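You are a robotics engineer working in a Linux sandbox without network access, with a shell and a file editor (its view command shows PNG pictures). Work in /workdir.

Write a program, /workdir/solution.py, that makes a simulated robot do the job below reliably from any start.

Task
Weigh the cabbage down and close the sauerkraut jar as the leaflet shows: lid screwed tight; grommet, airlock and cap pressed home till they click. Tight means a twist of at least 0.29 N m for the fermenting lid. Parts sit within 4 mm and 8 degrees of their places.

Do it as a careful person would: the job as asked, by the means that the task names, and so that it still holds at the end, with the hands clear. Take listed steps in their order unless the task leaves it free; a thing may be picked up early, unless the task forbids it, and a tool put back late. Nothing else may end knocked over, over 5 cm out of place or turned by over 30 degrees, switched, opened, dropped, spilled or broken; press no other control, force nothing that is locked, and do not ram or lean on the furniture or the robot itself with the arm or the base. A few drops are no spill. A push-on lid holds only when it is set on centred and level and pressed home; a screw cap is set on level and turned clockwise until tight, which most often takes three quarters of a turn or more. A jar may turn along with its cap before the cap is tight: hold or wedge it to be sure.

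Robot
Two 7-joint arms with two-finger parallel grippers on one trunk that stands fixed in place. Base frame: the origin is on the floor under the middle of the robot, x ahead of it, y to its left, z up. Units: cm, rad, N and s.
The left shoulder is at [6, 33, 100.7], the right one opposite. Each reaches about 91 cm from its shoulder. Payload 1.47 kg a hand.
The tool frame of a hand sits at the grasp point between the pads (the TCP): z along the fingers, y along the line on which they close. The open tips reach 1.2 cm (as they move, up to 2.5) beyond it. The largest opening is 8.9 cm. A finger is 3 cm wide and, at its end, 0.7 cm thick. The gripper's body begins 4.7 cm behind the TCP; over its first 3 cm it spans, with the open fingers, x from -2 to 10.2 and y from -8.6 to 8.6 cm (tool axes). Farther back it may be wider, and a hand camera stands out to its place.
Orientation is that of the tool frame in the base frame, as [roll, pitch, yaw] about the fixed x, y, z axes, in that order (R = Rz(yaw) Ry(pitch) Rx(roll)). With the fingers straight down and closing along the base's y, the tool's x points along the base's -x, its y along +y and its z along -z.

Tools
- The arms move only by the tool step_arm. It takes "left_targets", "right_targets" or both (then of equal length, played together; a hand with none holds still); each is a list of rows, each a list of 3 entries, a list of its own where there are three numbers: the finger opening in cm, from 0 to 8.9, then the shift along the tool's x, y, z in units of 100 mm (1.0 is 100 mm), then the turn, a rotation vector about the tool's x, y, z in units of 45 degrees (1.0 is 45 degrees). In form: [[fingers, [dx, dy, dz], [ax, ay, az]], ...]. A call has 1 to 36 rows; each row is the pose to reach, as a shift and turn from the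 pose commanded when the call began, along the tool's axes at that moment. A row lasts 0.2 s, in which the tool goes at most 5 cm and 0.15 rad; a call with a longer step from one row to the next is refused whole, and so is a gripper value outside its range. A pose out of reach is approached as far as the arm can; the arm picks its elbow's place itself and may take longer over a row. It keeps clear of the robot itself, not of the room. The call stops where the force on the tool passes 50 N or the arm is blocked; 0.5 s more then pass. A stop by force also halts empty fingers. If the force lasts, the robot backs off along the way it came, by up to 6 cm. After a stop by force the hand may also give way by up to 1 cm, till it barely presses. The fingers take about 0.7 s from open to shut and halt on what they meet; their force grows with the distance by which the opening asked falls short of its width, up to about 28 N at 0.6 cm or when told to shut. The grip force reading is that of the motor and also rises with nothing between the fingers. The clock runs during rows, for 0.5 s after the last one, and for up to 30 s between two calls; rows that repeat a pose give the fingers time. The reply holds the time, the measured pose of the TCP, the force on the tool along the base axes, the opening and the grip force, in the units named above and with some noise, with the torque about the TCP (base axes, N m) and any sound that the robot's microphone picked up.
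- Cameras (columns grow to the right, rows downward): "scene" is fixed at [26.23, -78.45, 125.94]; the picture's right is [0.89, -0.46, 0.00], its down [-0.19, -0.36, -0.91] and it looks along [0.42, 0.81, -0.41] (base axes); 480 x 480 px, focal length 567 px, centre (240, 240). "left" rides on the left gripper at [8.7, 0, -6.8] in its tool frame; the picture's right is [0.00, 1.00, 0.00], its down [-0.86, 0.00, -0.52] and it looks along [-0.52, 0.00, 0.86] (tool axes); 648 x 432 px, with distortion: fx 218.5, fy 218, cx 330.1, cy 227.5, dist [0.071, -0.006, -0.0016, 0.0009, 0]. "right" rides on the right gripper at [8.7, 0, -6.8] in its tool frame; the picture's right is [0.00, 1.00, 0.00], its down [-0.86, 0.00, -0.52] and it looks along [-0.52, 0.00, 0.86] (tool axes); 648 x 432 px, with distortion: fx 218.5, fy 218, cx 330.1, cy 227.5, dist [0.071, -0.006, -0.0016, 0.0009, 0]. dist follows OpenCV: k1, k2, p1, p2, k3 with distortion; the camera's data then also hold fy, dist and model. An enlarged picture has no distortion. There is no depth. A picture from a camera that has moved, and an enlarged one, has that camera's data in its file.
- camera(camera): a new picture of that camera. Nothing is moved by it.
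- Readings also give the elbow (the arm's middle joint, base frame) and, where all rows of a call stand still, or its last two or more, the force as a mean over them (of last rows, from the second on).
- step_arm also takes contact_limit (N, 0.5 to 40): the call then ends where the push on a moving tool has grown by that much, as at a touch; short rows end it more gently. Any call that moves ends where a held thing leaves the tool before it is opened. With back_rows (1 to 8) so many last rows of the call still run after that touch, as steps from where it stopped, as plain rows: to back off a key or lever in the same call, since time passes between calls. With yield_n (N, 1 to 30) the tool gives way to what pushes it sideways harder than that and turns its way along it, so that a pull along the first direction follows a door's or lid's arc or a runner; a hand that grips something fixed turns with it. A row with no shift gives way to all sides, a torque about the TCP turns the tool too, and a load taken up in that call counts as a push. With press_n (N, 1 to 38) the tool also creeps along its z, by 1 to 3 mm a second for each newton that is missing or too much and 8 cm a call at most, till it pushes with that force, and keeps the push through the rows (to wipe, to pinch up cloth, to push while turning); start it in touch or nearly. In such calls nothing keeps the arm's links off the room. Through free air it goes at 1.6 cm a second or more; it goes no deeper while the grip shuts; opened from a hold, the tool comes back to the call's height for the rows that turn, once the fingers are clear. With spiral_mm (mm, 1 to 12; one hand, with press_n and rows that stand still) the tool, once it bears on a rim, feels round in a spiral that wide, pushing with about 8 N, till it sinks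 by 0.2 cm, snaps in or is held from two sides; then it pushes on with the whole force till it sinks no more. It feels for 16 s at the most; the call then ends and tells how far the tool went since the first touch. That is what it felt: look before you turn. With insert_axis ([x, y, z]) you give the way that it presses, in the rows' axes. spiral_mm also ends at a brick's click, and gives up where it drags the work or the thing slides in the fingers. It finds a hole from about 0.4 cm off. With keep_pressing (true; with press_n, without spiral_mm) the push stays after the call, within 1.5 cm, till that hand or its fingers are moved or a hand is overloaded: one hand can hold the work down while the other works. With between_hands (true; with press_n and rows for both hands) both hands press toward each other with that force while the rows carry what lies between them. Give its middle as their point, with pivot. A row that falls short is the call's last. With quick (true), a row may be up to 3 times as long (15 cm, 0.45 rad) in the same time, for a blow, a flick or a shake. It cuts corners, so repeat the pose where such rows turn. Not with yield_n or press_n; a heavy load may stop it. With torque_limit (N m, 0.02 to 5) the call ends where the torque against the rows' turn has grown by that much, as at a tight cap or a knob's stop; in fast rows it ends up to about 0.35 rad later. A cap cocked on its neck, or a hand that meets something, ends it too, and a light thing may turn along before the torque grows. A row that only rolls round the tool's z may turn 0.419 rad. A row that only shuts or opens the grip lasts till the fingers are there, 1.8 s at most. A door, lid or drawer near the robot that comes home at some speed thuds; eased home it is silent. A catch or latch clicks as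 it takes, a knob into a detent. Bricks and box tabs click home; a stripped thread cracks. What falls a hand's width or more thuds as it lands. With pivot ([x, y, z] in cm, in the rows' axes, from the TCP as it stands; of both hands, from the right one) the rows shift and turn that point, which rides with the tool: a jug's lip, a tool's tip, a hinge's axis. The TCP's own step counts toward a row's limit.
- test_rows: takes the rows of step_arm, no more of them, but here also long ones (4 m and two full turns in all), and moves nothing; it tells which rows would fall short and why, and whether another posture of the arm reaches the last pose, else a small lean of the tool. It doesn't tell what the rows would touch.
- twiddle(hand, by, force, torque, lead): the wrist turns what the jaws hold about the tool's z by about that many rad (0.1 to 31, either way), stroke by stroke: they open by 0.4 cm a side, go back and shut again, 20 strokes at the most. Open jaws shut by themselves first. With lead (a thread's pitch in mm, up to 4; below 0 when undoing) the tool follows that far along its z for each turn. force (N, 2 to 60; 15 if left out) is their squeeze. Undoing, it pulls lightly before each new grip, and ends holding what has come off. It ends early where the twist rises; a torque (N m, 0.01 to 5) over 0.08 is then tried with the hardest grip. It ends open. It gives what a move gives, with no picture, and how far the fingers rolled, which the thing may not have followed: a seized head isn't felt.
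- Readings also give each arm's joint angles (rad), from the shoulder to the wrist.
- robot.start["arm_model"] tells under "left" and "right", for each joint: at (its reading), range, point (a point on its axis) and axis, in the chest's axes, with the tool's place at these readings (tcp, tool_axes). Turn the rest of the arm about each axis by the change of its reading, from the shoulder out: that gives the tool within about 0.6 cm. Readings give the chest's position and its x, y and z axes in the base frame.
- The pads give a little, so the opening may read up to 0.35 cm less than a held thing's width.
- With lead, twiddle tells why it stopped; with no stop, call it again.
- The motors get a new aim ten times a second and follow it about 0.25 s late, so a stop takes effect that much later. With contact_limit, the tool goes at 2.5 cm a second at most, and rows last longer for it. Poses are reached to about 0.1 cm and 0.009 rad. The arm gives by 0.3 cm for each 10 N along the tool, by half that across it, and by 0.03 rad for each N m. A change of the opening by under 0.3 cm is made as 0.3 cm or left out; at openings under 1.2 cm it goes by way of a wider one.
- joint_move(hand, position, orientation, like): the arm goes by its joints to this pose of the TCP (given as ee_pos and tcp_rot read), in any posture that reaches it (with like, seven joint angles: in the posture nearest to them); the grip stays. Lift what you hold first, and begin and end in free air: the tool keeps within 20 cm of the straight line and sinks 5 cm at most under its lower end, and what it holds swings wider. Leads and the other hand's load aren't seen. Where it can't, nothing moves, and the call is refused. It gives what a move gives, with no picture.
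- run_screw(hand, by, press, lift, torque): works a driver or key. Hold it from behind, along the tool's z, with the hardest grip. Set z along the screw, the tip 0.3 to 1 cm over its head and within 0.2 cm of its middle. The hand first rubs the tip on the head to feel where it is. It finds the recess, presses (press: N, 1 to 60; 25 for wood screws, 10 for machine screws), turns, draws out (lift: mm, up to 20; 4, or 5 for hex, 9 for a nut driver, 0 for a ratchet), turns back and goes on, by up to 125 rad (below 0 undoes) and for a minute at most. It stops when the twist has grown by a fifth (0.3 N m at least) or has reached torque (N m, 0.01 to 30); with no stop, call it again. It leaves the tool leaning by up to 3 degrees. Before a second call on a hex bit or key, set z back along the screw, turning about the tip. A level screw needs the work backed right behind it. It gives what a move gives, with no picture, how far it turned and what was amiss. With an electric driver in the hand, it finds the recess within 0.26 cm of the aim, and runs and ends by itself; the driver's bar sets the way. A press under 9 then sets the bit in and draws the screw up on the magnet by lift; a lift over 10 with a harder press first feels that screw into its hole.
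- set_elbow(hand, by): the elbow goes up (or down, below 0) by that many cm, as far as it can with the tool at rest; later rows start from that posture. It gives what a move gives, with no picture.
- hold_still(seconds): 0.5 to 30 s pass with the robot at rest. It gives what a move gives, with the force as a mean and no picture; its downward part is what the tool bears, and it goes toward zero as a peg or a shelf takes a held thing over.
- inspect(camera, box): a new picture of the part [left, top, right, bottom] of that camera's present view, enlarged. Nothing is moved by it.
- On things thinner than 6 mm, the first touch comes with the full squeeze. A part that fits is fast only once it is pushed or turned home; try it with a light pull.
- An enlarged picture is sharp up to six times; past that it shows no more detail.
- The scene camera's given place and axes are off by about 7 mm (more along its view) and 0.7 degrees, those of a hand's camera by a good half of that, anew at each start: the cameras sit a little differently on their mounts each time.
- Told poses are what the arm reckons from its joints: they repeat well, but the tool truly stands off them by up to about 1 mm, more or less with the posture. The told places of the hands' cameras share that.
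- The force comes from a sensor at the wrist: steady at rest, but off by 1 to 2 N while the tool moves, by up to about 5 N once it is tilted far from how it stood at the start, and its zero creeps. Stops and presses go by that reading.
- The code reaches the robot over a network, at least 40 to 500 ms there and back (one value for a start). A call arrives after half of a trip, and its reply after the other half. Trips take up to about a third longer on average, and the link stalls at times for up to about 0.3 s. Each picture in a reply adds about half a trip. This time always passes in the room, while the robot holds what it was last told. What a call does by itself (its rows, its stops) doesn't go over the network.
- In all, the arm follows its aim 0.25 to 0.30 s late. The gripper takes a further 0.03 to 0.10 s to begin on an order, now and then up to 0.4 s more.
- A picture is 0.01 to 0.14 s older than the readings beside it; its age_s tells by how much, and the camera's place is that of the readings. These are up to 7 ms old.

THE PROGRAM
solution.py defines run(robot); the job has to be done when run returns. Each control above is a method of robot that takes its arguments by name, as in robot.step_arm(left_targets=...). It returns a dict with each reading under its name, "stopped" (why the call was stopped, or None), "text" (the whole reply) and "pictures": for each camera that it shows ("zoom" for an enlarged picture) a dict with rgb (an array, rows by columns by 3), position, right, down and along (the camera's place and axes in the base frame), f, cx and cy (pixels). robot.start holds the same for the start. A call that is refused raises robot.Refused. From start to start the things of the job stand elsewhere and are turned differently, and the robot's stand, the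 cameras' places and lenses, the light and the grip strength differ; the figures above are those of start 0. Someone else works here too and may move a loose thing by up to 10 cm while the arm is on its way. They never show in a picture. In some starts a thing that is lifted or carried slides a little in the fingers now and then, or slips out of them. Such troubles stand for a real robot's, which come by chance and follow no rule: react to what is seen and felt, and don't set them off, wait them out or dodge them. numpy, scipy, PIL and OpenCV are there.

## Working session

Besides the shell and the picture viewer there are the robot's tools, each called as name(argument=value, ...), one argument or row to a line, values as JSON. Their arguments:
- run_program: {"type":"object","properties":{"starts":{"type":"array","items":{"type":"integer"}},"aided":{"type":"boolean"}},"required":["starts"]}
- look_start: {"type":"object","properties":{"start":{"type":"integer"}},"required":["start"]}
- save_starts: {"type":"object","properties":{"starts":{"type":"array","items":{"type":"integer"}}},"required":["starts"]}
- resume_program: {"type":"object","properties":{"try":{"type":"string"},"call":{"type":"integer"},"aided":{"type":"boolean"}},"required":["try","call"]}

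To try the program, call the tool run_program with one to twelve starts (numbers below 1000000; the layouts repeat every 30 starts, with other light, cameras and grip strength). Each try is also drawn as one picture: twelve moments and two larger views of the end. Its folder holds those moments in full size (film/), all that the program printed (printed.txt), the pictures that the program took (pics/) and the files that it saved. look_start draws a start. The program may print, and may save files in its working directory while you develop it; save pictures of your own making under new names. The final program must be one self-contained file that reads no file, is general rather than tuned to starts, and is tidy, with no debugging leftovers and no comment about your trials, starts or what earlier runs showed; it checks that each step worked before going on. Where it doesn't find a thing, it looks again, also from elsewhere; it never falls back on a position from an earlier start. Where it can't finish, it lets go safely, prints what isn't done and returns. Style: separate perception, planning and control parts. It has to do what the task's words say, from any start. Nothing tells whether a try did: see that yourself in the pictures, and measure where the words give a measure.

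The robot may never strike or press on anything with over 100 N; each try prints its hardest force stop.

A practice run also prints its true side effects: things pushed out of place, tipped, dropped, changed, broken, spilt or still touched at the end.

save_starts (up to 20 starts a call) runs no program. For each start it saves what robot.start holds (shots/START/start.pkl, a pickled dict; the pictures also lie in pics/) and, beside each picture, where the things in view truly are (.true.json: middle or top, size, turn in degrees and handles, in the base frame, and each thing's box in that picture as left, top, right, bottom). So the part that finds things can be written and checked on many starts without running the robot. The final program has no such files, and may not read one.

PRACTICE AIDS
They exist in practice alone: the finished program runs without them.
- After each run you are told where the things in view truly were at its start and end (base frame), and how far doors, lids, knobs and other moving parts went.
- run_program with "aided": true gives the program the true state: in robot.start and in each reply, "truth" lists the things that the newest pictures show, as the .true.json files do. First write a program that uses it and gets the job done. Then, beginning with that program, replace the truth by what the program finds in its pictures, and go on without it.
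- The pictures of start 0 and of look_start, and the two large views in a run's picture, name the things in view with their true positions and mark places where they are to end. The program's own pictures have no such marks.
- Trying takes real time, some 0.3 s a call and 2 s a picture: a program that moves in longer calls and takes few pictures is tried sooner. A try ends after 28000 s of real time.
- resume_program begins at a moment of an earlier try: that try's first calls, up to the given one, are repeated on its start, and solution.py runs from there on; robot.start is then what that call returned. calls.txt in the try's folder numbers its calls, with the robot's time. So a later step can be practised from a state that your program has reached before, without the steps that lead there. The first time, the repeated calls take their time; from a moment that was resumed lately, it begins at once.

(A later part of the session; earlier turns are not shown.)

```bash
cd /workdir; cat src/e_control.py
```

```text
# ======================================================================================
# Control
# ======================================================================================

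STEADY_PUSHES, BRIEF_PUSHES = (9, 10, 15, 20), (26, 32, 38, 44)
FIRM_TWIST = 0.22     # more than the friction of a thread that still runs


class Link:
    """Passes calls to the robot and keeps the latest readings and the count of joints heard to click home."""

    def __init__(self, robot):
        self.robot, self.start, self.Refused = robot, robot.start, robot.Refused
        self.readings = dict(robot.start)
        self.latched = 0

    def call(self, name, **arguments):
        reply = getattr(self.robot, name)(**arguments)
        self.readings.update(reply)
        for line in reply["text"].splitlines():
            if line.startswith("heard"):
                self.latched = max(0, self.latched + line.count("snap") + line.count("click") - line.count("pop"))
        return reply


class Arm:
    def __init__(self, link, side):
        self.link, self.side = link, side
        self.reach = Reach(link.start, side)
        self.aim = self.pose             # the pose last commanded
        self.order = WIDE_OPEN           # the opening last commanded
        self.load = None                 # the item in the fingers
        self.held = None                 # its pose in the tool frame
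        self.grip = None                 # how it is held
        self.taken_at = None             # the tool's pose when it was taken

    def _reading(self, name):
        return np.array(self.link.readings[f"{self.side}_{name}"], float)

    @property
    def pose(self):
        return Pose(self._reading("ee_pos"), Rotation.from_euler("xyz", self._reading("tcp_rot")).as_matrix())

    @property
    def width(self):
        return float(np.clip(self._reading("grip_width"), 0, WIDE_OPEN))

    @property
    def force(self):
        """The mean force over the last call's still rows."""
        return self._reading("mean force")

    @property
    def twist(self):
        return self._reading("wrist_torque")[2]

    @property
    def wrist_bend(self):
        return self._reading("joint angles")[5]

    @property
    def wound_up(self):
        """Whether forearm or upper arm have rolled, or the wrist is bent back, so far that the arm's reach suffers."""
        return np.abs(self._reading("joint angles")[[2, 4]]).max() > 1.35 or self.wrist_bend < -0.6

    def load_points(self, tool):
        """Points on the held part with the tool at this pose."""
        return (tool @ self.held).carry(TUMBLED[self.load.thing].surface)

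    def pinches(self, grip):
        return (self._reading("gripper_force") > 2.0
                and max(self.order + 0.06, grip.width - 0.55) < self.width < grip.width + grip.leeway)

    def play(self, poses, **options):
        """Run through the poses, one a row. Tells whether the call ended early."""
        back = self.aim.inverse()
        rows = [[float(self.order), (back.carry(pose.place) / 10).tolist(),
                 (turn_of(back.axes @ pose.axes) / (45 * DEG)).tolist()] for pose in poses]
        reply = self.link.call("step_arm", **{f"{self.side}_targets": rows}, **options)
        stopped = bool(reply["stopped"]) or "out of reach" in reply["text"]
        self.aim = self.pose if stopped or "commanded pose is now" in reply["text"] or "press_n" in options else poses[-1]
        if self.load and ("left the tool" in reply["text"] or not self.pinches(self.grip)):
            raise Setback(f"the {self.load.thing.name} slipped out of the fingers")
        return stopped

    def move(self, *waypoints, step=3.0, swing=0.12, rest=0, **options):
        """Go through the waypoints in rows no longer than step and swing. Tells whether it was stopped."""
        poses, last = [], self.aim
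        for pose in waypoints:
            shift, change = pose.place - last.place, turn_of(pose.axes @ last.axes.T)
            count = int(max(np.linalg.norm(shift) / step, np.linalg.norm(change) / swing)) + 1
            poses += [Pose(last.place + s * shift, turn(s * change) @ last.axes) for s in np.arange(1, count + 1) / count]
            last = pose
        poses += [last] * rest
        return any(self.play(batch, **options) for batch in np.array_split(poses, (len(poses) + 23) // 24))

    def shift(self, by, **options):
        return self.move(self.aim.shifted(by), **options)

    def set_fingers(self, opening):
        self.order = opening
        self.move(self.aim, rest=2)

    def take(self, item, grip, opening):
        """Shut the fingers on the item; open them again if they find nothing of the right width."""
        self.set_fingers(grip.order)
        if not self.pinches(grip):
            self.set_fingers(opening)
            raise Setback(f"the fingers missed the {item.thing.name}")
        self.load, self.grip, self.taken_at = item, grip, self.aim

    def let_go(self, opening):
        self.load = self.held = None
        self.set_fingers(opening)

    def steer(self, point, goal, tolerance=0.03):
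        """Correct the pose until a point of the tool frame reads at the goal.

        Each correction ends moving down, so that the joints' friction is as in the descent to come."""
        for _ in range(4):
            miss = goal - self.pose.carry(point)
            if apart(miss, 0) < tolerance and abs(miss[2]) < 0.15:
                return
            aim = self.aim.shifted(np.clip(miss, -0.6, 0.6))
            self.move(aim.shifted(0.7 * UP), aim.shifted(0.6 * UP), aim, step=0.3, rest=1)

    def lower(self, depth, step=0.15, limit=3.0, way=-UP):
        """Go straight down, or that way, until something is touched. Gives the depth that is left."""
        goal = self.pose.place + depth * way

        def left():
            return (goal - self.pose.place) @ way

        for _ in range(3):
            free = self._reading("wrist_force")
            if not self.shift(left() * way, step=step, contact_limit=limit) or left() < 0.15:
                break
            touched = left()
            self.shift(0.2 * way, rest=2)
            if touched - left() < 0.1 or (free - self.force) @ way > 2.5:
                self.move(self.pose, step=1)
                break
        return left()

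    def ease_in(self, force):
        """Push down lightly, giving way sideways, so that a chamfer can guide the part."""
        down = (self.aim.axes.T @ -UP).tolist()
        for push in (force, 1):
            self.play([self.aim] * 8, press_n=push, insert_axis=down, yield_n=1.2)

    def bearing_down(self, pose, depth):
        """The arm gives like a spring; this aim has it push straight down at the pose, neither aside nor askew."""
        outward = direction(self.reach.outward(pose.place))
        return Pose(pose.place - depth * (UP + 0.16 * outward), turn(0.0125 * depth * np.cross(UP, outward)) @ pose.axes)

    def press_home(self):
        """Push straight down, harder and harder, until there is a click; then ease off to a light push."""
        self.move(self.aim, rest=2)
        touching, latched, unloaded = self.aim, self.link.latched, self.force
        outward = direction(self.reach.outward(touching.place))
        sideways = np.cross(UP, outward)
        depth, drift, stiffness = 0.0, np.zeros(3), 18.0

        def aim_at(depth):
            return self.bearing_down(touching, depth).shifted(depth * drift)

        for force in STEADY_PUSHES + BRIEF_PUSHES:
            push = self.force - unloaded
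            deeper = depth + max(0.0, force - push[2]) / stiffness
            if force in STEADY_PUSHES:
                depth = deeper
            stopped = self.move(*[aim_at(deeper)] * (1 if deeper == depth else 4), aim_at(depth), step=1, rest=2)
            if stopped or self.link.latched > latched:
                break
            push = self.force - unloaded
            stiffness = np.clip(push[2] / max(0.1, self.pose.place[2] - self.aim.place[2]), 7, 40)
            drift += (0.03 * (push @ outward) * outward + 0.06 * (push @ sideways) * sideways) / max(1.0, depth)
        lag = self.pose.place[2] - self.aim.place[2]
        if lag > 0.6:
            self.move(self.bearing_down(self.aim, 0.6 - lag).shifted((0.6 - lag) * drift), step=0.6, rest=1)

    def wind(self, axis, angle, sink, **options):
        """Turn the tool about an upright line, sinking as it goes. Tells whether it was stopped."""
        shares = np.linspace(0, 1, int(abs(angle) / 0.06) + 2)[1:]
        return self.move(*(self.aim.turned(UP * angle * s, axis).shifted(-UP * sink * s) for s in shares), **options)

    def wring(self, axis, zero, enough):
        """Turn clockwise in small steps while that meets resistance. Gives the highest twist read twice running."""
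        twists, best = [], 0.0
        for _ in range(14):
            self.wind(axis, -1.2 * DEG, 0.0, rest=2)
            twists.append(self.twist - zero)
            best = max(best, min(twists[-2:]) if len(twists) > 1 else 0.0)
            if len(twists) > 1 and best < enough <= twists[-1]:
                self.move(self.aim, rest=2)
                best = max(best, min(twists[-1], self.twist - zero))
            if best >= enough or (len(twists) > 4 and (best < FIRM_TWIST or max(twists[-3:]) < best - 0.05)):
                break
        return best

    def take_posture(self, pose, *detours):
        """Go to the pose with the elbow up and the wrist unflipped, if need be from one of the detours."""
        like = [float(self.reach.outward(pose.place)), 0.2, 0, 1.7, 0, 0.6, 0]
        for detour in (*detours, pose):
            try:
                self.link.call("joint_move", hand=self.side, position=pose.place.tolist(), like=like,
                               orientation=Rotation.from_matrix(pose.axes).as_euler("xyz").tolist())
                self.aim = self.pose
                return
            except self.link.Refused:
                self.move(detour)

    def park(self):
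        """Draw the hand back beside its shoulder."""
        shoulder = self.reach.shoulder
        height = max(self.aim.place[2], shoulder[2] + 6)
        outside = np.array([shoulder[0] + 32, shoulder[1] + 13 * np.sign(shoulder[1]), height])
        nearer = self.aim.place + 0.15 * (outside - self.aim.place)
        self.move(Pose(np.array([*nearer[:2], height]), self.aim.axes), Pose(outside, self.aim.axes), step=4)
```

```bash
cd /workdir; sed -n 1,380p src/f_job.py
```

```text
# ======================================================================================
# The job
# ======================================================================================

# Places over the table, from the right shoulder, where the camera goes to look for things.
LOOKOUTS = np.array([(56, 22, 14), (66, 8, 10), (60, 40, 10), (48, 2, 10), (70, 24, 8)], float)
# Heading and lean in degrees; the camera's distance, and how far ahead and aside of the part it looks.
CALIBRATION_LOOKS = [(0, 31, 25, 0, 0), (0, 10, 22, 2, 6), (60, 10, 22, 0, 0), (0, 10, 20, -2, -6),
                     (-60, 10, 22, 0, 0), (0, 22, 21, 0, 0)]
# The camera's place, outward and to the left of a part that may have fallen over.
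STUDY_LOOKS = np.array([(0, 0, 0), (-3, 11, -2), (-9, 0, 0), (-3, -11, -2)], float)
FARTHEST = 88.0       # from the shoulder, for anything that the hand is to take
ENOUGH_OUTLINE = 0.55
TIGHT_TWIST, AIMED_TWIST = 0.33, 0.42
TRIES = 8


class Job:
    def __init__(self, robot):
        self.link = Link(robot)
        self.right, self.left = Arm(self.link, "right"), Arm(self.link, "left")
        self.eyes = {arm: Eye(self.link, arm) for arm in (self.right, self.left)}
        self.items = [Item(thing) for thing in (DISC, WEIGHT, WEIGHT, RING, LID, GROMMET, CUP, BELL, CAP)]
        self.disc, *self.weights, self.ring, self.lid, self.grommet, self.cup, self.bell, self.cap = self.items
        self.jar = Item(JAR, fitted=True)
        self.board = None
        self.racks = {}

    # ---- What is where ----

    @property
    def floor(self):
        return self.board[0, 2]

    def tubes(self, without=None):
        tubes = [(*place[:2], 0, RACK_RADIUS, self.floor + RACK_HEIGHT) for place in self.racks.values()]
        for item in self.items + [self.jar]:
            if item.pose and item is not without:
                tubes += tubes_of(item.thing, item.pose)
        return np.array(tubes, float)

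    def footprints(self):
        return np.concatenate([arc(item.thing.radius, 12)[0] + [*item.pose.place[:2], self.floor]
                               for item in self.items + [self.jar] if item.pose])

    def survey(self, lookout):
        arm, eye = self.right, self.eyes[self.right]
        tool = eye.tool_for(arm.reach.shoulder + lookout, 0, 0.0)
        if self.board is None:
            arm.move(tool, rest=1)
        else:
            self.travel(arm, tool, WIDE_OPEN)
        return eye.wide()

    def notice(self, view):
        """Bring the loose parts' poses up to date from a wide view. Gives those that were seen."""
        view.balance(self.board)
        loose = [item for item in self.items if not item.fitted and not item.fallen]
        seen = []
        for item in loose:
            if item.pose and view.sees(item.pose.carry(item.thing.spots)).mean() > 0.6:
                pose, support = locate(view, item.thing, item.pose, 0.8, loose_z=0.05)
                if support > ENOUGH_OUTLINE:
                    item.pose = pose.shifted(UP * (item.pose.place - pose.place))
                    seen.append(item)
        middle = self.board.mean(0)
        for item in loose:
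            hidden = item.pose and view.sees(item.pose.carry(item.thing.spots)).mean() <= 0.6
            if item in seen or hidden:
                continue
            taken = [other.pose.place for other in self.items + [self.jar] if other.pose and other is not item]
            for height in sorted({0.0, IN_RACK.get(item.thing, 0.0)}, reverse=True):
                pose = discover(view, item.thing, grid(middle + UP * height, (26, 38, 0), 0.35), taken)
                if pose:
                    item.pose = pose
                    seen.append(item)
                    if height:
                        self.racks.setdefault(item, pose.place)
                    break
        return seen

    def get_bearings(self):
        """Clear the left arm away, calibrate the right camera, and find the board, the jar and the parts."""
        arm, eye = self.right, self.eyes[self.right]
        self.left.park()
        first = eye.tool_for(arm.reach.shoulder + LOOKOUTS[0], 0, 0.0)
        arm.take_posture(first, Pose((arm.aim.place + first.place) / 2, arm.aim.axes))
        for lookout in LOOKOUTS:
            view = self.survey(lookout)
            if self.board is None:
                self.find_board(view)
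            if self.board is None:
                continue
            self.notice(view)
            if not self.jar.pose:
                matches = search(view, CABBAGE, grid(self.board.mean(0), (30, 40, 0), 0.5), [np.eye(3)], 0.9)
                self.jar.pose = matches[0][1] if matches and matches[0][0] > 0.3 else None
            if all(item.pose for item in self.items + [self.jar]):
                break
        if not self.jar.pose:
            raise Stuck("the jar or its lid is nowhere to be seen")
        self.board = area_within(np.concatenate([self.board, self.footprints()]))
        self.calibrate(arm, self.lid)
        self.measure_jar()
        self.read_label()

    def find_board(self, view):
        """The lid's known size tells how far below the camera the board lies."""
        places = grid(view.camera.place + [8, 0, -40], (28, 36, 15), (0.8, 0.8, 1.5))
        pale = view.sample(view.tint_map(GREEN), view.project(places[:, None] + LID.spots)).min(1)
        for score, guess in search(view, LID, places[pale > np.quantile(pale, 0.97)], [np.eye(3)], 0.8):
            pose, support = refine(view, LID, guess, slack(3.0), reach=1.0)
            if score * support > 0.5:
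                self.lid.pose = pose
                self.board = board_area(view, pose.place)

    def sight(self, arm, item):
        """Where a part seems to be from several sides, as (camera pose, place)."""
        eye, sightings = self.eyes[arm], []
        for heading, lean, distance, ahead, aside in CALIBRATION_LOOKS:
            heading = arm.reach.outward(item.pose.place) + heading * DEG
            target = item.pose.place + UP * 1.5 + turn(UP * heading) @ [ahead, aside, 0]
            tools = [eye.tool_for(target, distance + farther, heading, (lean + more) * DEG)
                     for more in (0, 10, 20) for farther in (0, 5, 10)]
            tool = next((tool for tool in tools if merit(arm.reach, tool, WIDE_OPEN, self.tubes(), 3.0) > -np.inf), None)
            if tool:
                self.travel(arm, tool, WIDE_OPEN, rest=3)
                view = eye.close_up((item.pose.place + UP, item.thing.radius + 2.5))
                pose, support = locate(view, item.thing, item.pose, 2.0, loose_z=2.0)
                pose, support = refine(view, item.thing, pose, slack(2.0))
                if support > 0.6:
                    item.pose = pose
                    sightings.append((view.camera, pose.place))
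        return sightings

    def feel_board(self, arm):
        """The board's height, by a light touch at a free spot; None if that is not near the height seen."""
        tubes, probe = self.tubes(), Grip(2.0, 2.0, 2.0, 0.0)
        spots = free_spots(area_within(self.footprints()), 2.0, tubes) or free_spots(self.board, 2.0, tubes)
        tools = [grip_pose(probe, spot, arm.reach.outward(spot), LEAN, 1) for spot in spots]
        if not tools:
            raise Stuck("there is no free spot on the board")
        tool = max(tools, key=lambda pose: merit(arm.reach, pose, probe.opening, tubes, 1.0))
        self.travel(arm, tool.shifted(UP * 0.8), probe.opening, rest=2)
        arm.lower(1.5, step=0.1, limit=2.0)
        height = arm.pose.carry(hand_points(round(arm.width, 1)))[:, 2].min()
        arm.shift(3 * UP)
        return height if abs(height - self.floor) < 0.6 else None

    def calibrate(self, arm, item):
        """Find how the camera sits on its mount, and the board's height."""
        eye = self.eyes[arm]
        for _ in range(4):
            eye.error = Pose(np.zeros(3))
            sightings = self.sight(arm, item)
            if len(sightings) >= 4:
                error, place, miss = solve_mount(sightings, self.floor, 3.0)
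                if miss < 0.2:
                    self.set_floor(place[2])
                    height = self.feel_board(arm)
                    if height is not None:
                        eye.error, place, _ = solve_mount(sightings, height, 0.02)
                        item.pose = Pose(place, item.pose.axes)
                        return self.set_floor(height)
            self.find(item)
        raise Stuck("the hand camera could not be calibrated")

    def set_floor(self, height):
        self.board[:, 2] = height
        for item in self.items + [self.jar]:
            if item.pose:
                foot = height + (IN_RACK[item.thing] if item in self.racks else 0.0)
                item.pose = item.pose.shifted(UP * (foot - item.pose.place[2]))

    def hover_over(self, arm, target, distance, heading=None):
        """Take the camera over the target, or as near to that as the arm gets."""
        eye, outward = self.eyes[arm], arm.reach.outward(target)
        tubes = self.tubes()
        for lean in (LEAN, 40 * DEG, 50 * DEG, 60 * DEG):
            for more in (0, 3, 6, 10, 15):
                for angle in (outward if heading is None else heading, outward):
                    tool = eye.tool_for(target, distance + more, angle, lean)
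                    if merit(arm.reach, tool, WIDE_OPEN, tubes, 2.0) > -np.inf:
                        return self.travel(arm, tool, WIDE_OPEN, rest=2)
        raise Setback("there is no place to look from")

    def look_at_jar(self):
        """A close view straight down on the jar and what has been put on it."""
        top = max(item.pose.place[2] + item.thing.height for item in self.items + [self.jar]
                  if item.pose and apart(item.pose.place, self.jar.pose.place) < 6.5)
        middle = np.array([*self.jar.pose.place[:2], top])
        self.hover_over(self.right, middle, 15.5)
        return self.eyes[self.right].close_up((middle, 4.0), (self.jar.pose.place + UP * JAR.height, 6.2))

    def beside_jar(self, view):
        return view.behind(self.jar.pose.carry(drum(5.0, 0, JAR.height + 0.5)), margin=0)

    def balance_beside_jar(self, view):
        view.balance(self.board[self.beside_jar(view).sees(self.board) & (apart(self.board, self.jar.pose.place) > 7)])

    def measure_jar(self):
        for _ in range(4):
            before = self.jar.pose
            pose, support = locate(self.look_at_jar(), JAR, before, 2.5)
            if support > 0.3:
                self.jar.pose = pose
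            if support > 0.7 and apart(pose.place, before.place) < 0.4:
                return
        raise Stuck("the jar's mouth could not be made out")

    def read_label(self):
        """The weights lie to either side of the line through the label."""
        arm, eye, foot = self.right, self.eyes[self.right], self.jar.pose.place
        outward = arm.reach.outward(foot)
        for side in (0, -1, 1):
            spot = foot - 22 * direction(outward + side * 55 * DEG) + 32 * UP
            tool = eye.tool_for(spot, 0, outward, LEAN)
            if merit(arm.reach, tool, WIDE_OPEN, self.tubes(), 2.0) > -np.inf:
                self.travel(arm, tool, WIDE_OPEN, rest=1)
                angle = label_bearing(eye.close_up((foot + 4 * UP, 9.0)), foot)
                if angle is not None:
                    self.jar.pose = upright(foot, angle)
                    return
        self.jar.pose = upright(foot, outward)

    def find(self, item):
        """Look closely at a loose part, after searching for it if it is not where it was."""
        searches = [self.find_on_board, self.find_on_jar]
        if item.pose and self.at_jar(item):
            searches.reverse()
        if not any(look(item) for look in searches):
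            raise Stuck(f"the {item.thing.name} is nowhere to be seen")

    def find_on_board(self, item):
        """Look where the part was, then from each lookout in turn. Tells whether it was made out."""
        arm, ruled_out = self.right, []
        for lookout in ([None] if item.pose else []) + list(LOOKOUTS):
            if lookout is not None and not self.spot(item, self.survey(lookout), ruled_out):
                continue
            for _ in range(3):
                before = item.thing.middle(item.pose)
                self.hover_over(arm, before + UP * item.thing.height / 2, 16)
                if not self.spot(item, self.eyes[arm].wide(), ruled_out) and lookout is None:
                    break
                if apart(before, item.thing.middle(item.pose)) < 2.5:
                    if (not item.fallen and self.measure(item)) or self.study(item):
                        return True
                    ruled_out.append(before)
                    break
        return False

    def spot(self, item, view, ruled_out):
        """Look for a part on the board in a wide view, standing or lying. Tells whether it shows."""
        if item in self.notice(view):
            return True
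        places = grid(self.board.mean(0), (28, 42, 0), 0.5)
        places = places[apart(places, self.right.reach.shoulder) < FARTHEST]
        twins = [other.pose.place for other in self.items if other.thing is item.thing and other is not item and other.pose]
        pose = discover_lying(self.beside_jar(view), item.thing, places, twins + ruled_out)
        if pose:
            item.pose, item.fallen = pose, True
        return bool(pose)

    def study(self, item):
        """Look at a part from above and from the sides to tell how it lies. Tells whether it was made out."""
        arm, thing = self.right, item.thing
        middle, views = thing.middle(item.pose), []
        for offset in STUDY_LOOKS:
            self.hover_over(arm, middle + turn(UP * arm.reach.outward(middle)) @ offset, 16)
            views.append(self.eyes[arm].close_up((middle, thing.extent + 2.5)))
        pose, score = study(views, thing, np.array([*middle[:2], lowest_point(thing, item.pose)]), self.floor)
        if score < (0.3 if self.at_jar(item) else 0.5):
            return False
        item.fallen = pose.tilt > min(STANDING, 0.45 / thing.radius)
        item.pose = pose if item.fallen else upright(pose.place, pose.yaw)
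        if not item.fallen and not self.at_jar(item):
            self.hover_over(arm, pose.place + UP * thing.height, 16)
            self.measure(item)
        return True

    def at_jar(self, item):
        return apart(item.pose.place, self.jar.pose.place) < 6.5 and lowest_point(item.thing, item.pose) > self.floor + 5

    def find_on_jar(self, item):
        """Look for a loose part in the jar's mouth or on what has been fitted. Tells whether it is there."""
        thing, (_, seat, rim), foot = item.thing, self.seat_of(item), self.jar.pose.place
        twins = [other.pose.place for other in self.items if other.thing is thing and other.fitted]
        view = self.look_at_jar()
        self.balance_beside_jar(view)

        def places(*heights):
            return np.concatenate([grid([*foot[:2], height], (4, 4, 0), 0.3) for height in heights])

        level = (discover(view, thing, places(seat.place[2]), twins)
                 or discover(view, thing, places(*seat.place[2] + np.arange(-2, 5)), twins))
        inside = level and level.place[2] < foot[2] + JAR.height - 2.5
        if not inside or refine(view, thing, level, slack(0.3), 0.25)[1] < 0.72:
            lying = (discover_lying(view, thing, places(height), twins) for height in (seat.place[2], rim, foot[2] + JAR.height))
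            for guess in filter(None, chain([level], lying)):
                item.pose = guess
                if self.study(item):
                    return True
        item.pose, item.fallen = level, not level
        return bool(level)

    def measure(self, item):
        """Fix a loose part's pose from an enlarged view. Tells whether it showed there."""
        thing = item.thing
        view = self.eyes[self.right].close_up(ball_round(thing, item.pose))
        pose, support = locate(view, thing, item.pose, 0.6, loose_z=1.0)
        if support < 0.7:
            return False
        level = self.floor + (IN_RACK[thing] if item in self.racks and apart(pose.place, self.racks[item]) < 1.5 else 0)
        if abs(pose.place[2] - level) > 0.45:
            return False
        item.pose = upright([*pose.place[:2], level], pose.yaw)
        return True

    # ---- Handling ----

    def travel(self, arm, goal, opening=None, rest=0):
        """Go to a pose in free air, over whatever is in the way."""
        if arm.wound_up:
            self.unwind(arm)
        if not self.go(arm, goal, opening, rest):
            self.unwind(arm)
            if not self.go(arm, goal, opening, rest):
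                raise Setback("the hand did not get where it was sent")

    def go(self, arm, goal, opening=None, rest=0):
        points = hand_points(round(max(arm.width, opening or 0), 1))
        if arm.load:
            points = np.concatenate([points, arm.load_points(Pose(np.zeros(3)))[::7]])
        route = plan_route(arm.reach, arm.aim, goal, points, self.tubes(without=arm.load), self.floor)
        if opening is not None and opening != arm.order:
            if route[0].place[2] > arm.aim.place[2] + 0.1 and room(arm.aim, opening, self.tubes()) < 1.0:
                arm.move(route[0])
            arm.order = opening
        arm.move(*route, step=4.0 if arm.load is None else 3.0, rest=rest)
        return np.linalg.norm(arm.pose.place - goal.place) < 1.0

    def unwind(self, arm):
        """Take the arm back to its plain posture, high over the board.

        A wrist that is straightened on a straight way may flip, so it stays bent as it is till then."""
        outward = arm.reach.outward(arm.aim.place)
        axes = tool_axes(outward, LEAN if arm.wrist_bend > 0 else 95 * DEG)
        first, *others = (Pose(arm.reach.shoulder + out * direction(outward) + up * UP, axes)
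                          for out, up in ((62, 4), (68, 4), (55, 12), (62, 15)))
        self.go(arm, first)
        arm.take_posture(Pose(first.place + 2 * UP, tool_axes(outward)), *others)

    def pick_up(self, arm, item, transfer):
        thing, grasp = item.thing, transfer.grasp
        grip = thing.grip
        over = thing.height - grip.height + 1.5
        self.travel(arm, grasp.shifted(UP * over), transfer.opening, rest=1)
        arm.steer(np.zeros(3), grasp.place + UP * over, tolerance=0.08)
        if arm.lower(arm.pose.place[2] - grasp.place[2], step=0.4, limit=4.0) > 0.25:
            raise Setback(f"the fingers met something on their way to the {thing.name}")
        view = self.eyes[arm].close_up(ball_round(thing, item.pose))
        guess = upright(item.pose.place, heading_of(arm.pose)) if thing.round else item.pose
        pose, support = locate(view, IN_HAND[BELL] if thing is BELL else thing, guess, 0.6, 0.02 if thing is BELL else 0.1, 0)
        if support < 0.4 or apart(pose.place, item.pose.place) > 0.3:
            raise Setback(f"the {thing.name} is no longer between the fingers")
        arm.take(item, grip, transfer.opening)
        arm.held = arm.pose.inverse() @ upright([*pose.place[:2], guess.place[2]], guess.yaw)
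        arm.held.place[1] = np.sign(arm.held.place[1]) * grip.aside
        arm.shift(UP * 3.0, step=1.0)

    def tool_to_put(self, arm, goal, heading):
        """The tool's pose that has the held part level at the goal."""
        hold = arm.held.inverse()
        yaw = heading - heading_of(hold) if arm.load.thing.round else goal.yaw
        return upright(goal.place, yaw) @ hold

    def check_hold(self, arm, view):
        """Measure how the part sits in the fingers, in case it has slid."""
        thing, tool = arm.load.thing, arm.pose
```

```bash
cd /workdir; sed -n 381,760p src/f_job.py
```

```text
        pose, support = locate_held(view, thing, tool @ arm.held, heading_of(tool))
        if support > 0.45:
            arm.held = tool.inverse() @ pose

    def put_down(self, arm, goal, heading):
        """Stand the held part on the board."""
        item, clear = arm.load, 1.0
        self.travel(arm, self.tool_to_put(arm, goal, heading).shifted(UP * (clear + 1)), rest=1)
        self.check_hold(arm, self.eyes[arm].close_up(ball_round(item.thing, arm.pose @ arm.held)))
        arm.move(self.tool_to_put(arm, goal, heading).shifted(UP * clear), step=0.5, rest=1)
        arm.steer(arm.held.place, goal.place + UP * clear, tolerance=0.06)
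        arm.lower(clear + 0.6, step=0.25)
        self.release(arm, item.thing.grip.opening)
        item.pose = upright([*item.pose.place[:2], goal.place[2]], item.pose.yaw)

    def release(self, arm, opening):
        item = arm.load
        item.pose = arm.pose @ arm.held
        arm.let_go(opening)
        arm.shift(UP * (item.thing.height - item.thing.grip.height + 1.0), step=1.0)

    def plan_tipping(self, item):
        """How to stand a fallen part up; by a slanted or narrow grasp only if there is no better one."""
        thing, tubes = item.thing, self.tubes(without=item)
        spots = free_spots(self.board, thing.extent, tubes)[:10]
        stands = [self.find_rack(item)] if thing is CUP else spots
        for kind in GRASP_KINDS:
            plan = plan_tipping(self.right.reach, thing, item.pose, tubes, self.ground_under(item), stands, spots, kind)
            if plan:
                return plan
        if item.pose.tilt > 20 * DEG:
            raise Stuck(f"the {thing.name} has fallen where the hand cannot take it")
        return None

    def stand_up(self, arm, item, plan):
        """Tip a fallen part back onto its foot, or at least lay it so that this can be done next."""
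        thing, way = item.thing, plan.way
        self.travel(arm, plan.grasp.shifted(-APPROACH * way), plan.grip.opening, rest=1)
        arm.steer(np.zeros(3), plan.grasp.place - APPROACH * way, tolerance=0.05)
        if arm.lower(APPROACH, step=0.4, limit=4.0, way=way) > 0.3:
            arm.shift(-APPROACH * way)
            raise Setback(f"the fingers met something on their way to the {thing.name}")
        arm.take(item, plan.grip, plan.grip.opening)
        arm.held = plan.held
        arm.shift(UP * 3.0, step=1.0)
        self.travel(arm, plan.put.shifted(UP * 3.0), rest=1)
        self.set_down(arm, plan.put)
        item.pose = upright(plan.spot)
        arm.let_go(plan.grip.opening)
        arm.shift(-APPROACH * plan.put.up, step=0.7)

    @staticmethod
    def set_down(arm, tool):
        """Lower the tool to the pose; where the held part catches on a hole's edge, feel round for the hole."""
        for offset in [np.zeros(3), *arc(0.3, 6)[0]]:
            arm.move(tool.shifted(offset + UP * 2.6), step=0.7, rest=1)
            arm.steer(np.zeros(3), tool.place + offset + UP * 2.6, tolerance=0.06)
            if arm.lower(2.8, step=0.2) < 1.0:
                return
        raise Setback(f"the {arm.load.thing.name} could not be set down")

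    def find_rack(self, item):
        """The place of the part's foot once it stands in its hole again."""
        if item not in self.racks:
            raise Stuck(f"there is no stand for the {item.thing.name}")
        hole = upright([*self.racks[item][:2], self.floor + RACK_HEIGHT])
        self.hover_over(self.right, hole.place, 15)
        pose, support = locate(self.eyes[self.right].close_up((hole.place, 3.0)), RACK_HOLE, hole, 1.5, loose_z=0.05)
        self.racks[item] = np.array([*(pose if support > ENOUGH_OUTLINE else hole).place[:2], self.floor + IN_RACK[item.thing]])
        return self.racks[item]

    def ground_under(self, item):
        return min(self.floor, lowest_point(item.thing, item.pose) + 0.1)

    def fetch(self, item, seat):
        """Take the part in a grip with which it can be put at its seat. Gives the heading to put it with."""
        arm, shunned = self.right, []
        for _ in range(TRIES):
            try:
                self.find(item)
                tipping = item.fallen and self.plan_tipping(item)
                if tipping:
                    self.stand_up(arm, item, tipping)
                    continue
                transfer = self.plan_fetch(item, seat, shunned)
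                if not transfer:
                    raise Stuck(f"the {item.thing.name} cannot be reached")
                shunned.append(heading_of(transfer.grasp))
                self.pick_up(arm, item, transfer)
                if transfer.goal is seat:
                    return transfer.heading
                self.put_down(arm, transfer.goal, transfer.heading)
                shunned.clear()
            except Setback as setback:
                print(f"Trying again: {setback}.")
                self.recover(arm)
        raise Stuck(f"the {item.thing.name} could not be picked up")

    def plan_fetch(self, item, seat, shunned=()):
        return plan_fetch(self.right.reach, item.thing, item.pose, seat, self.tubes(without=item), self.board, shunned)

    def recover(self, arm):
        """After a setback: draw the hand straight up, and set down what it still holds."""
        item = arm.load
        if item and not arm.pinches(arm.grip):
            lost = arm.pose @ arm.held
            arm.load = arm.held = None
            item.pose, item.fallen = upright(lost.place, lost.yaw), True
            if not self.at_jar(item):
                item.pose.place[2] = self.floor
        arm.shift(UP * 4, step=1.0)
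        if arm.load:
            try:
                back = self.way_back(arm)
                self.travel(arm, back.shifted(UP * 3.0), rest=1)
                self.set_down(arm, back)
            except Setback:
                if not arm.pinches(arm.grip):
                    return self.recover(arm)
                arm.lower(arm.pose.place[2] - self.floor)
            item.pose = arm.pose @ arm.held
            arm.let_go(arm.grip.width + 0.8)
            arm.shift(UP * 4, step=1.0)

    def way_back(self, arm):
        """The tool's pose that has the held part where it was taken or, if that was on the jar, free on the board."""
        item, tubes = arm.load, self.tubes(without=arm.load)
        if not self.at_jar(item):
            return arm.taken_at
        lowest = min(arm.load_points(arm.taken_at)[:, 2].min(), arm.taken_at.carry(hand_points(arm.grip.width))[:, 2].min() - 0.2)
        tools = [arm.taken_at.shifted(spot - [*item.thing.middle(item.pose)[:2], lowest])
                 for spot in free_spots(self.board, item.thing.extent, tubes)]
        return max([arm.taken_at] + tools,
                   key=lambda tool: merit(arm.reach, tool, arm.grip.opening, tubes, 0.2) - 10 * (tool is arm.taken_at))

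    # ---- Fitting the parts ----

    def seat_of(self, item):
        """The part that this one is lined up with, this one's seat, and the height of the rim that it passes."""
        thing, jar = item.thing, self.jar.pose
        base = next(other for other in [self.jar] + self.items if other.thing is SEATS[thing][0])
        seat = upright([*base.pose.place[:2], jar.place[2] + SEATS[thing][1]])
        if thing is WEIGHT:
            other, = (weight for weight in self.weights if weight is not item)
            facing = other.pose.yaw + np.pi if other.fitted else (item.pose or jar).yaw
            yaw = min((jar.yaw + side * np.pi / 2 for side in (1, -1)), key=lambda a: abs(wrap(a - facing)))
            seat = upright(seat.place + PEG_FROM_AXIS * direction(yaw), yaw)
        return base, seat, base.pose.place[2] + base.thing.height

    def line_up(self, item, heading):
        """See base and held part in one picture, then bring the part just over the rim."""
        arm, eye = self.right, self.eyes[self.right]
        base, seat, rim = self.seat_of(item)
        tool = self.tool_to_put(arm, seat, heading).shifted(UP * (rim + 1.8 - seat.place[2]))
        camera = (tool @ eye.told @ eye.error).place
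        self.travel(arm, tool.shifted((base.pose.place - camera) * [1, 1, 0]), rest=3)
        view = eye.close_up(ball_round(item.thing, arm.pose @ arm.held),
                            (base.pose.place + UP * base.thing.height, base.thing.radius + 0.8))
        self.check_hold(arm, view)
        seen = locate_again(view.behind(arm.load_points(arm.pose)), base.thing, base.pose)
        if not seen and item.thing is BELL:
            raise Setback(f"the {base.thing.name} is not under the {item.thing.name}")
        base.pose = seen or base.pose
        _, seat, rim = self.seat_of(item)
        over = upright([*seat.place[:2], rim + 0.35], seat.yaw)
        if item.thing is WEIGHT:
            over = over.shifted(STEM_CLEARANCE * direction(seat.yaw))
        tool = self.tool_to_put(arm, over, heading)
        arm.move(tool.shifted(UP * 1.2), tool, step=1.0, rest=2)
        arm.steer(arm.held.place, over.place)
        return seat, rim

    def set_in(self, item, heading):
        """Lower the held part to its seat, or as near as the fingers can follow it."""
        arm, thing = self.right, item.thing
        for count in range(6):
            seat, rim = self.line_up(item, heading)
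            if count > 1:
                arm.steer(arm.held.place, (arm.pose @ arm.held).place + 0.08 * direction(count * np.pi / 2))
            tubes, opening = self.tubes(without=item), round(thing.grip.width + 0.1, 1)
            depths = np.arange(0, (arm.pose @ arm.held).place[2] - seat.place[2] + 0.6, 0.05)
            cramped = [d for d in depths if room(arm.pose.shifted(-UP * d), opening, tubes) < -0.02]
            stops_short = bool(cramped) and thing in (WEIGHT, BELL)
            left = arm.lower(cramped[0] - 0.1 if stops_short else depths[-1])
            if left < 0.05 and not stops_short:
                raise Setback(f"there is nothing under the {thing.name}")
            if thing in (GROMMET, CUP) and (arm.pose @ arm.held).place[2] > seat.place[2] + 0.3:
                arm.ease_in(6)
            foot = (arm.pose @ arm.held).place[2]
            if left < 0.15 or foot < seat.place[2] + CAUGHT[thing]:
                return
            print(f"The {thing.name} has caught on the rim; lining it up again.")
            arm.shift(UP * (rim + 1.5 - foot), step=0.7)
        raise Setback(f"the {thing.name} does not go in")

    def misfit(self, item):
        """Look how far the part is from its seat: 0 is just there, and 1 is barely good enough."""
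        thing, seat, view = item.thing, self.seat_of(item)[1], self.look_at_jar()
        pose, support = locate(view, thing, seat, 0.8, loose_z=0.4)
        self.balance_beside_jar(view)
        if support < (0.73 if thing is WEIGHT else 0.5) or view.likeness(thing.colour, pose.carry(thing.spots)[None]).mean() < 0.33:
            return np.inf
        high = pose.place[2] - seat.place[2] - (0.0 if thing is RING else 0.15)
        askew = 0.0 if thing.round else abs(wrap(pose.yaw - seat.yaw))
        miss = max(apart(pose.place, seat.place) / 0.35, high / 0.4, -high / 1.2, askew / (6.5 * DEG))
        item.pose = upright([*pose.place[:2], seat.place[2]], pose.yaw) if abs(high) < 0.3 or miss < 1 else pose
        return miss

    def sits_well(self, item, joints, count):
        """A click tells so. Else exacting at first, and content with good enough once a new try promises little."""
        miss, seat = self.misfit(item), self.seat_of(item)[1]
        if 0 < joints <= self.link.latched:
            item.pose = item.pose if miss < 1 else seat
            return True
        return miss < min(1, 0.7 + 0.15 * count) or (miss < 1 and not self.plan_fetch(item, seat))

    def press_on_top(self, item, joints):
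        """Press with the fingertips until that many joints have clicked home. Tells whether they have."""
        arm = self.right
        for _ in range(3):
            if self.link.latched >= joints:
                break
            opening = 2.7 if item.thing is CUP else 0.8
            top = item.pose.place + UP * item.thing.height
            outward = arm.reach.outward(top)
            tool = grip_pose(Grip(opening, opening, opening, 0.0), top + 0.1 * direction(outward), outward, LEAN, 1)
            self.travel(arm, tool.shifted(UP * 0.8), opening, rest=2)
            arm.steer(np.zeros(3), tool.place + UP * 0.8)
            arm.lower(1.3)
            arm.press_home()
            arm.move(tool.shifted(UP * 2), step=0.7)
        return self.link.latched >= joints

    def deliver(self, item, joints):
        """Fetch the part, set it in, and press it while fewer than that many joints have clicked home."""
        arm, thing = self.right, item.thing
        if not item.pose:
            self.find(item)
        self.set_in(item, self.fetch(item, self.seat_of(item)[1]))
        if self.link.latched < joints and thing is not CAP:
            arm.press_home()
        self.release(arm, thing.grip.width + (0.35 if thing is WEIGHT else 0.8))

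    def attempt(self, step, *arguments):
        """Run a step and give its result; after a setback, get the hand free and give None."""
        try:
            return step(*arguments)
        except Setback as setback:
            print(f"Trying again: {setback}.")
            self.recover(self.right)
            return None

    def fit(self, item):
        """Bring a part to its seat and, if it is one that clicks, press it home."""
        joints = CLICKING.index(item.thing) + 1 if item.thing in CLICKING else 0
        for count in range(TRIES):
            self.attempt(self.deliver, item, joints)
            if item.pose and self.at_jar(item):
                if self.attempt(self.sits_well, item, joints, count) and self.attempt(self.press_on_top, item, joints):
                    item.fitted, item.fallen = True, False
                    return
                print(f"The {item.thing.name} does not sit right yet.")
        raise Stuck(f"the {item.thing.name} could not be fitted")

    def weigh_down(self):
        """The disc, then the weights, the farther one first; the second must not have pushed the first aside."""
        self.fit(self.disc)
        weights = sorted(self.weights, key=lambda item: -apart(item.pose.place, self.right.reach.shoulder) if item.pose else 0)
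        for weight in weights:
            self.fit(weight)
        for weight in weights:
            if 1 < self.misfit(weight) < np.inf and self.plan_fetch(weight, self.seat_of(weight)[1]):
                weight.fitted = False
                self.fit(weight)

    def turn_lid(self):
        """Turn the lid clockwise, stroke by stroke, until it resists. Gives the twist that it has borne."""
        arm, lid, grip = self.right, self.lid, LID.grip
        axis, lowest = lid.pose.place, self.seat_of(lid)[1].place[2] - LID_TRAVEL
        lean, first, last = plan_strokes(arm.reach, grip, axis)
        self.travel(arm, grip_pose(grip, axis + 3 * UP, first, lean, 1), grip.opening)
        arm.move(grip_pose(grip, axis, first, lean, 1), step=0.5, contact_limit=5)
        resisting, firm_strokes, best, zero = False, 0, 0.0, arm.twist
        for _ in range(30):
            self.take_knob(bear_on_top=firm_strokes > 0)
            twist = arm.wring(axis, zero, AIMED_TWIST) if resisting else 0.0
            if twist < FIRM_TWIST:
                sweep = heading_of(arm.aim) - last
                sink = np.clip(axis[2] - lowest, 0, THREAD_PITCH * sweep / (2 * np.pi))
                stopped = arm.wind(axis, -sweep, sink, rest=1, torque_limit=0.3)
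                resisting, left = stopped or arm.twist - zero > 0.15, max(0.0, heading_of(arm.pose) - last)
                axis[2] -= sink * (1 - left / sweep)
                if stopped and left > 12 * DEG:
                    twist = arm.wring(axis, zero, AIMED_TWIST)
            arm.move(arm.pose, step=0.5)
            arm.set_fingers(grip.opening)
            twist, zero = twist + zero - arm.twist, arm.twist     # the sensor's zero shifts as the hand turns
            firm_strokes, best = (firm_strokes + 1, max(best, twist)) if twist >= FIRM_TWIST else (0, 0.0)
            if best >= AIMED_TWIST or firm_strokes > 4:
                break
            arm.move(*(grip_pose(grip, axis, heading, lean, 1) for heading in (max(last, heading_of(arm.aim)), first)))
        arm.shift(UP * 3, step=1.0)
        return best

    def take_knob(self, bear_on_top):
        """Grip the lid's knob and bear down; with the fingertips on the lid's top, their friction adds to the grip."""
        arm, grip = self.right, LID.grip
        if bear_on_top:
            arm.lower(0.9, step=0.1, limit=2.0)
        arm.set_fingers(grip.order)
        if not arm.pinches(grip):
            arm.set_fingers(grip.opening)
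            raise Setback("the fingers missed the lid's knob")
        arm.move(arm.bearing_down(arm.aim, 1.4 if bear_on_top else 0.3), step=0.5)

    def tighten_lid(self):
        lid = self.lid
        for _ in range(3):
            twist = self.attempt(self.turn_lid) or 0.0
            lowest = self.seat_of(lid)[1].place[2] - LID_TRAVEL
            pose, support = locate(self.look_at_jar(), LID, lid.pose, 1.0, loose_z=0.4)
            if support > ENOUGH_OUTLINE:
                lid.pose = upright([*pose.place[:2], np.clip(pose.place[2], lowest, lowest + LID_TRAVEL)])
            if twist >= TIGHT_TWIST and lid.pose.place[2] < lowest + 0.35:
                lid.pose.place[2] = lowest
                print(f"The lid is tight; it bore {twist:.2f} N m.")
                return
        raise Stuck("the lid is not tight")

    def do(self):
        self.get_bearings()
        self.weigh_down()
        self.fit(self.ring)
        self.fit(self.lid)
        self.tighten_lid()
        for item in (self.grommet, self.cup, self.bell, self.cap):
            self.fit(item)
        self.withdraw()
        if self.link.latched < len(CLICKING):
            raise Stuck("a joint of the airlock has come loose")

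    def withdraw(self):
        """Set down what the hand holds, and take it clear of the work."""
        arm = self.right
        if arm.load:
            self.recover(arm)
        if self.board is not None:
            self.travel(arm, self.eyes[arm].tool_for(arm.reach.shoulder + LOOKOUTS[0], 0, 0.0), WIDE_OPEN)


def run(robot):
    job = Job(robot)
    troubles = (Stuck, Setback, robot.Refused)
    try:
        job.do()
        print("The jar is closed.")
    except troubles as trouble:
        missing = ", ".join(item.thing.name for item in job.items if not item.fitted)
        print(f"Not finished: {trouble}. Not fitted: {missing or 'nothing'}.")
        try:
            job.withdraw()
        except troubles as trouble:
            print(f"The hand could not be withdrawn: {trouble}.")
```

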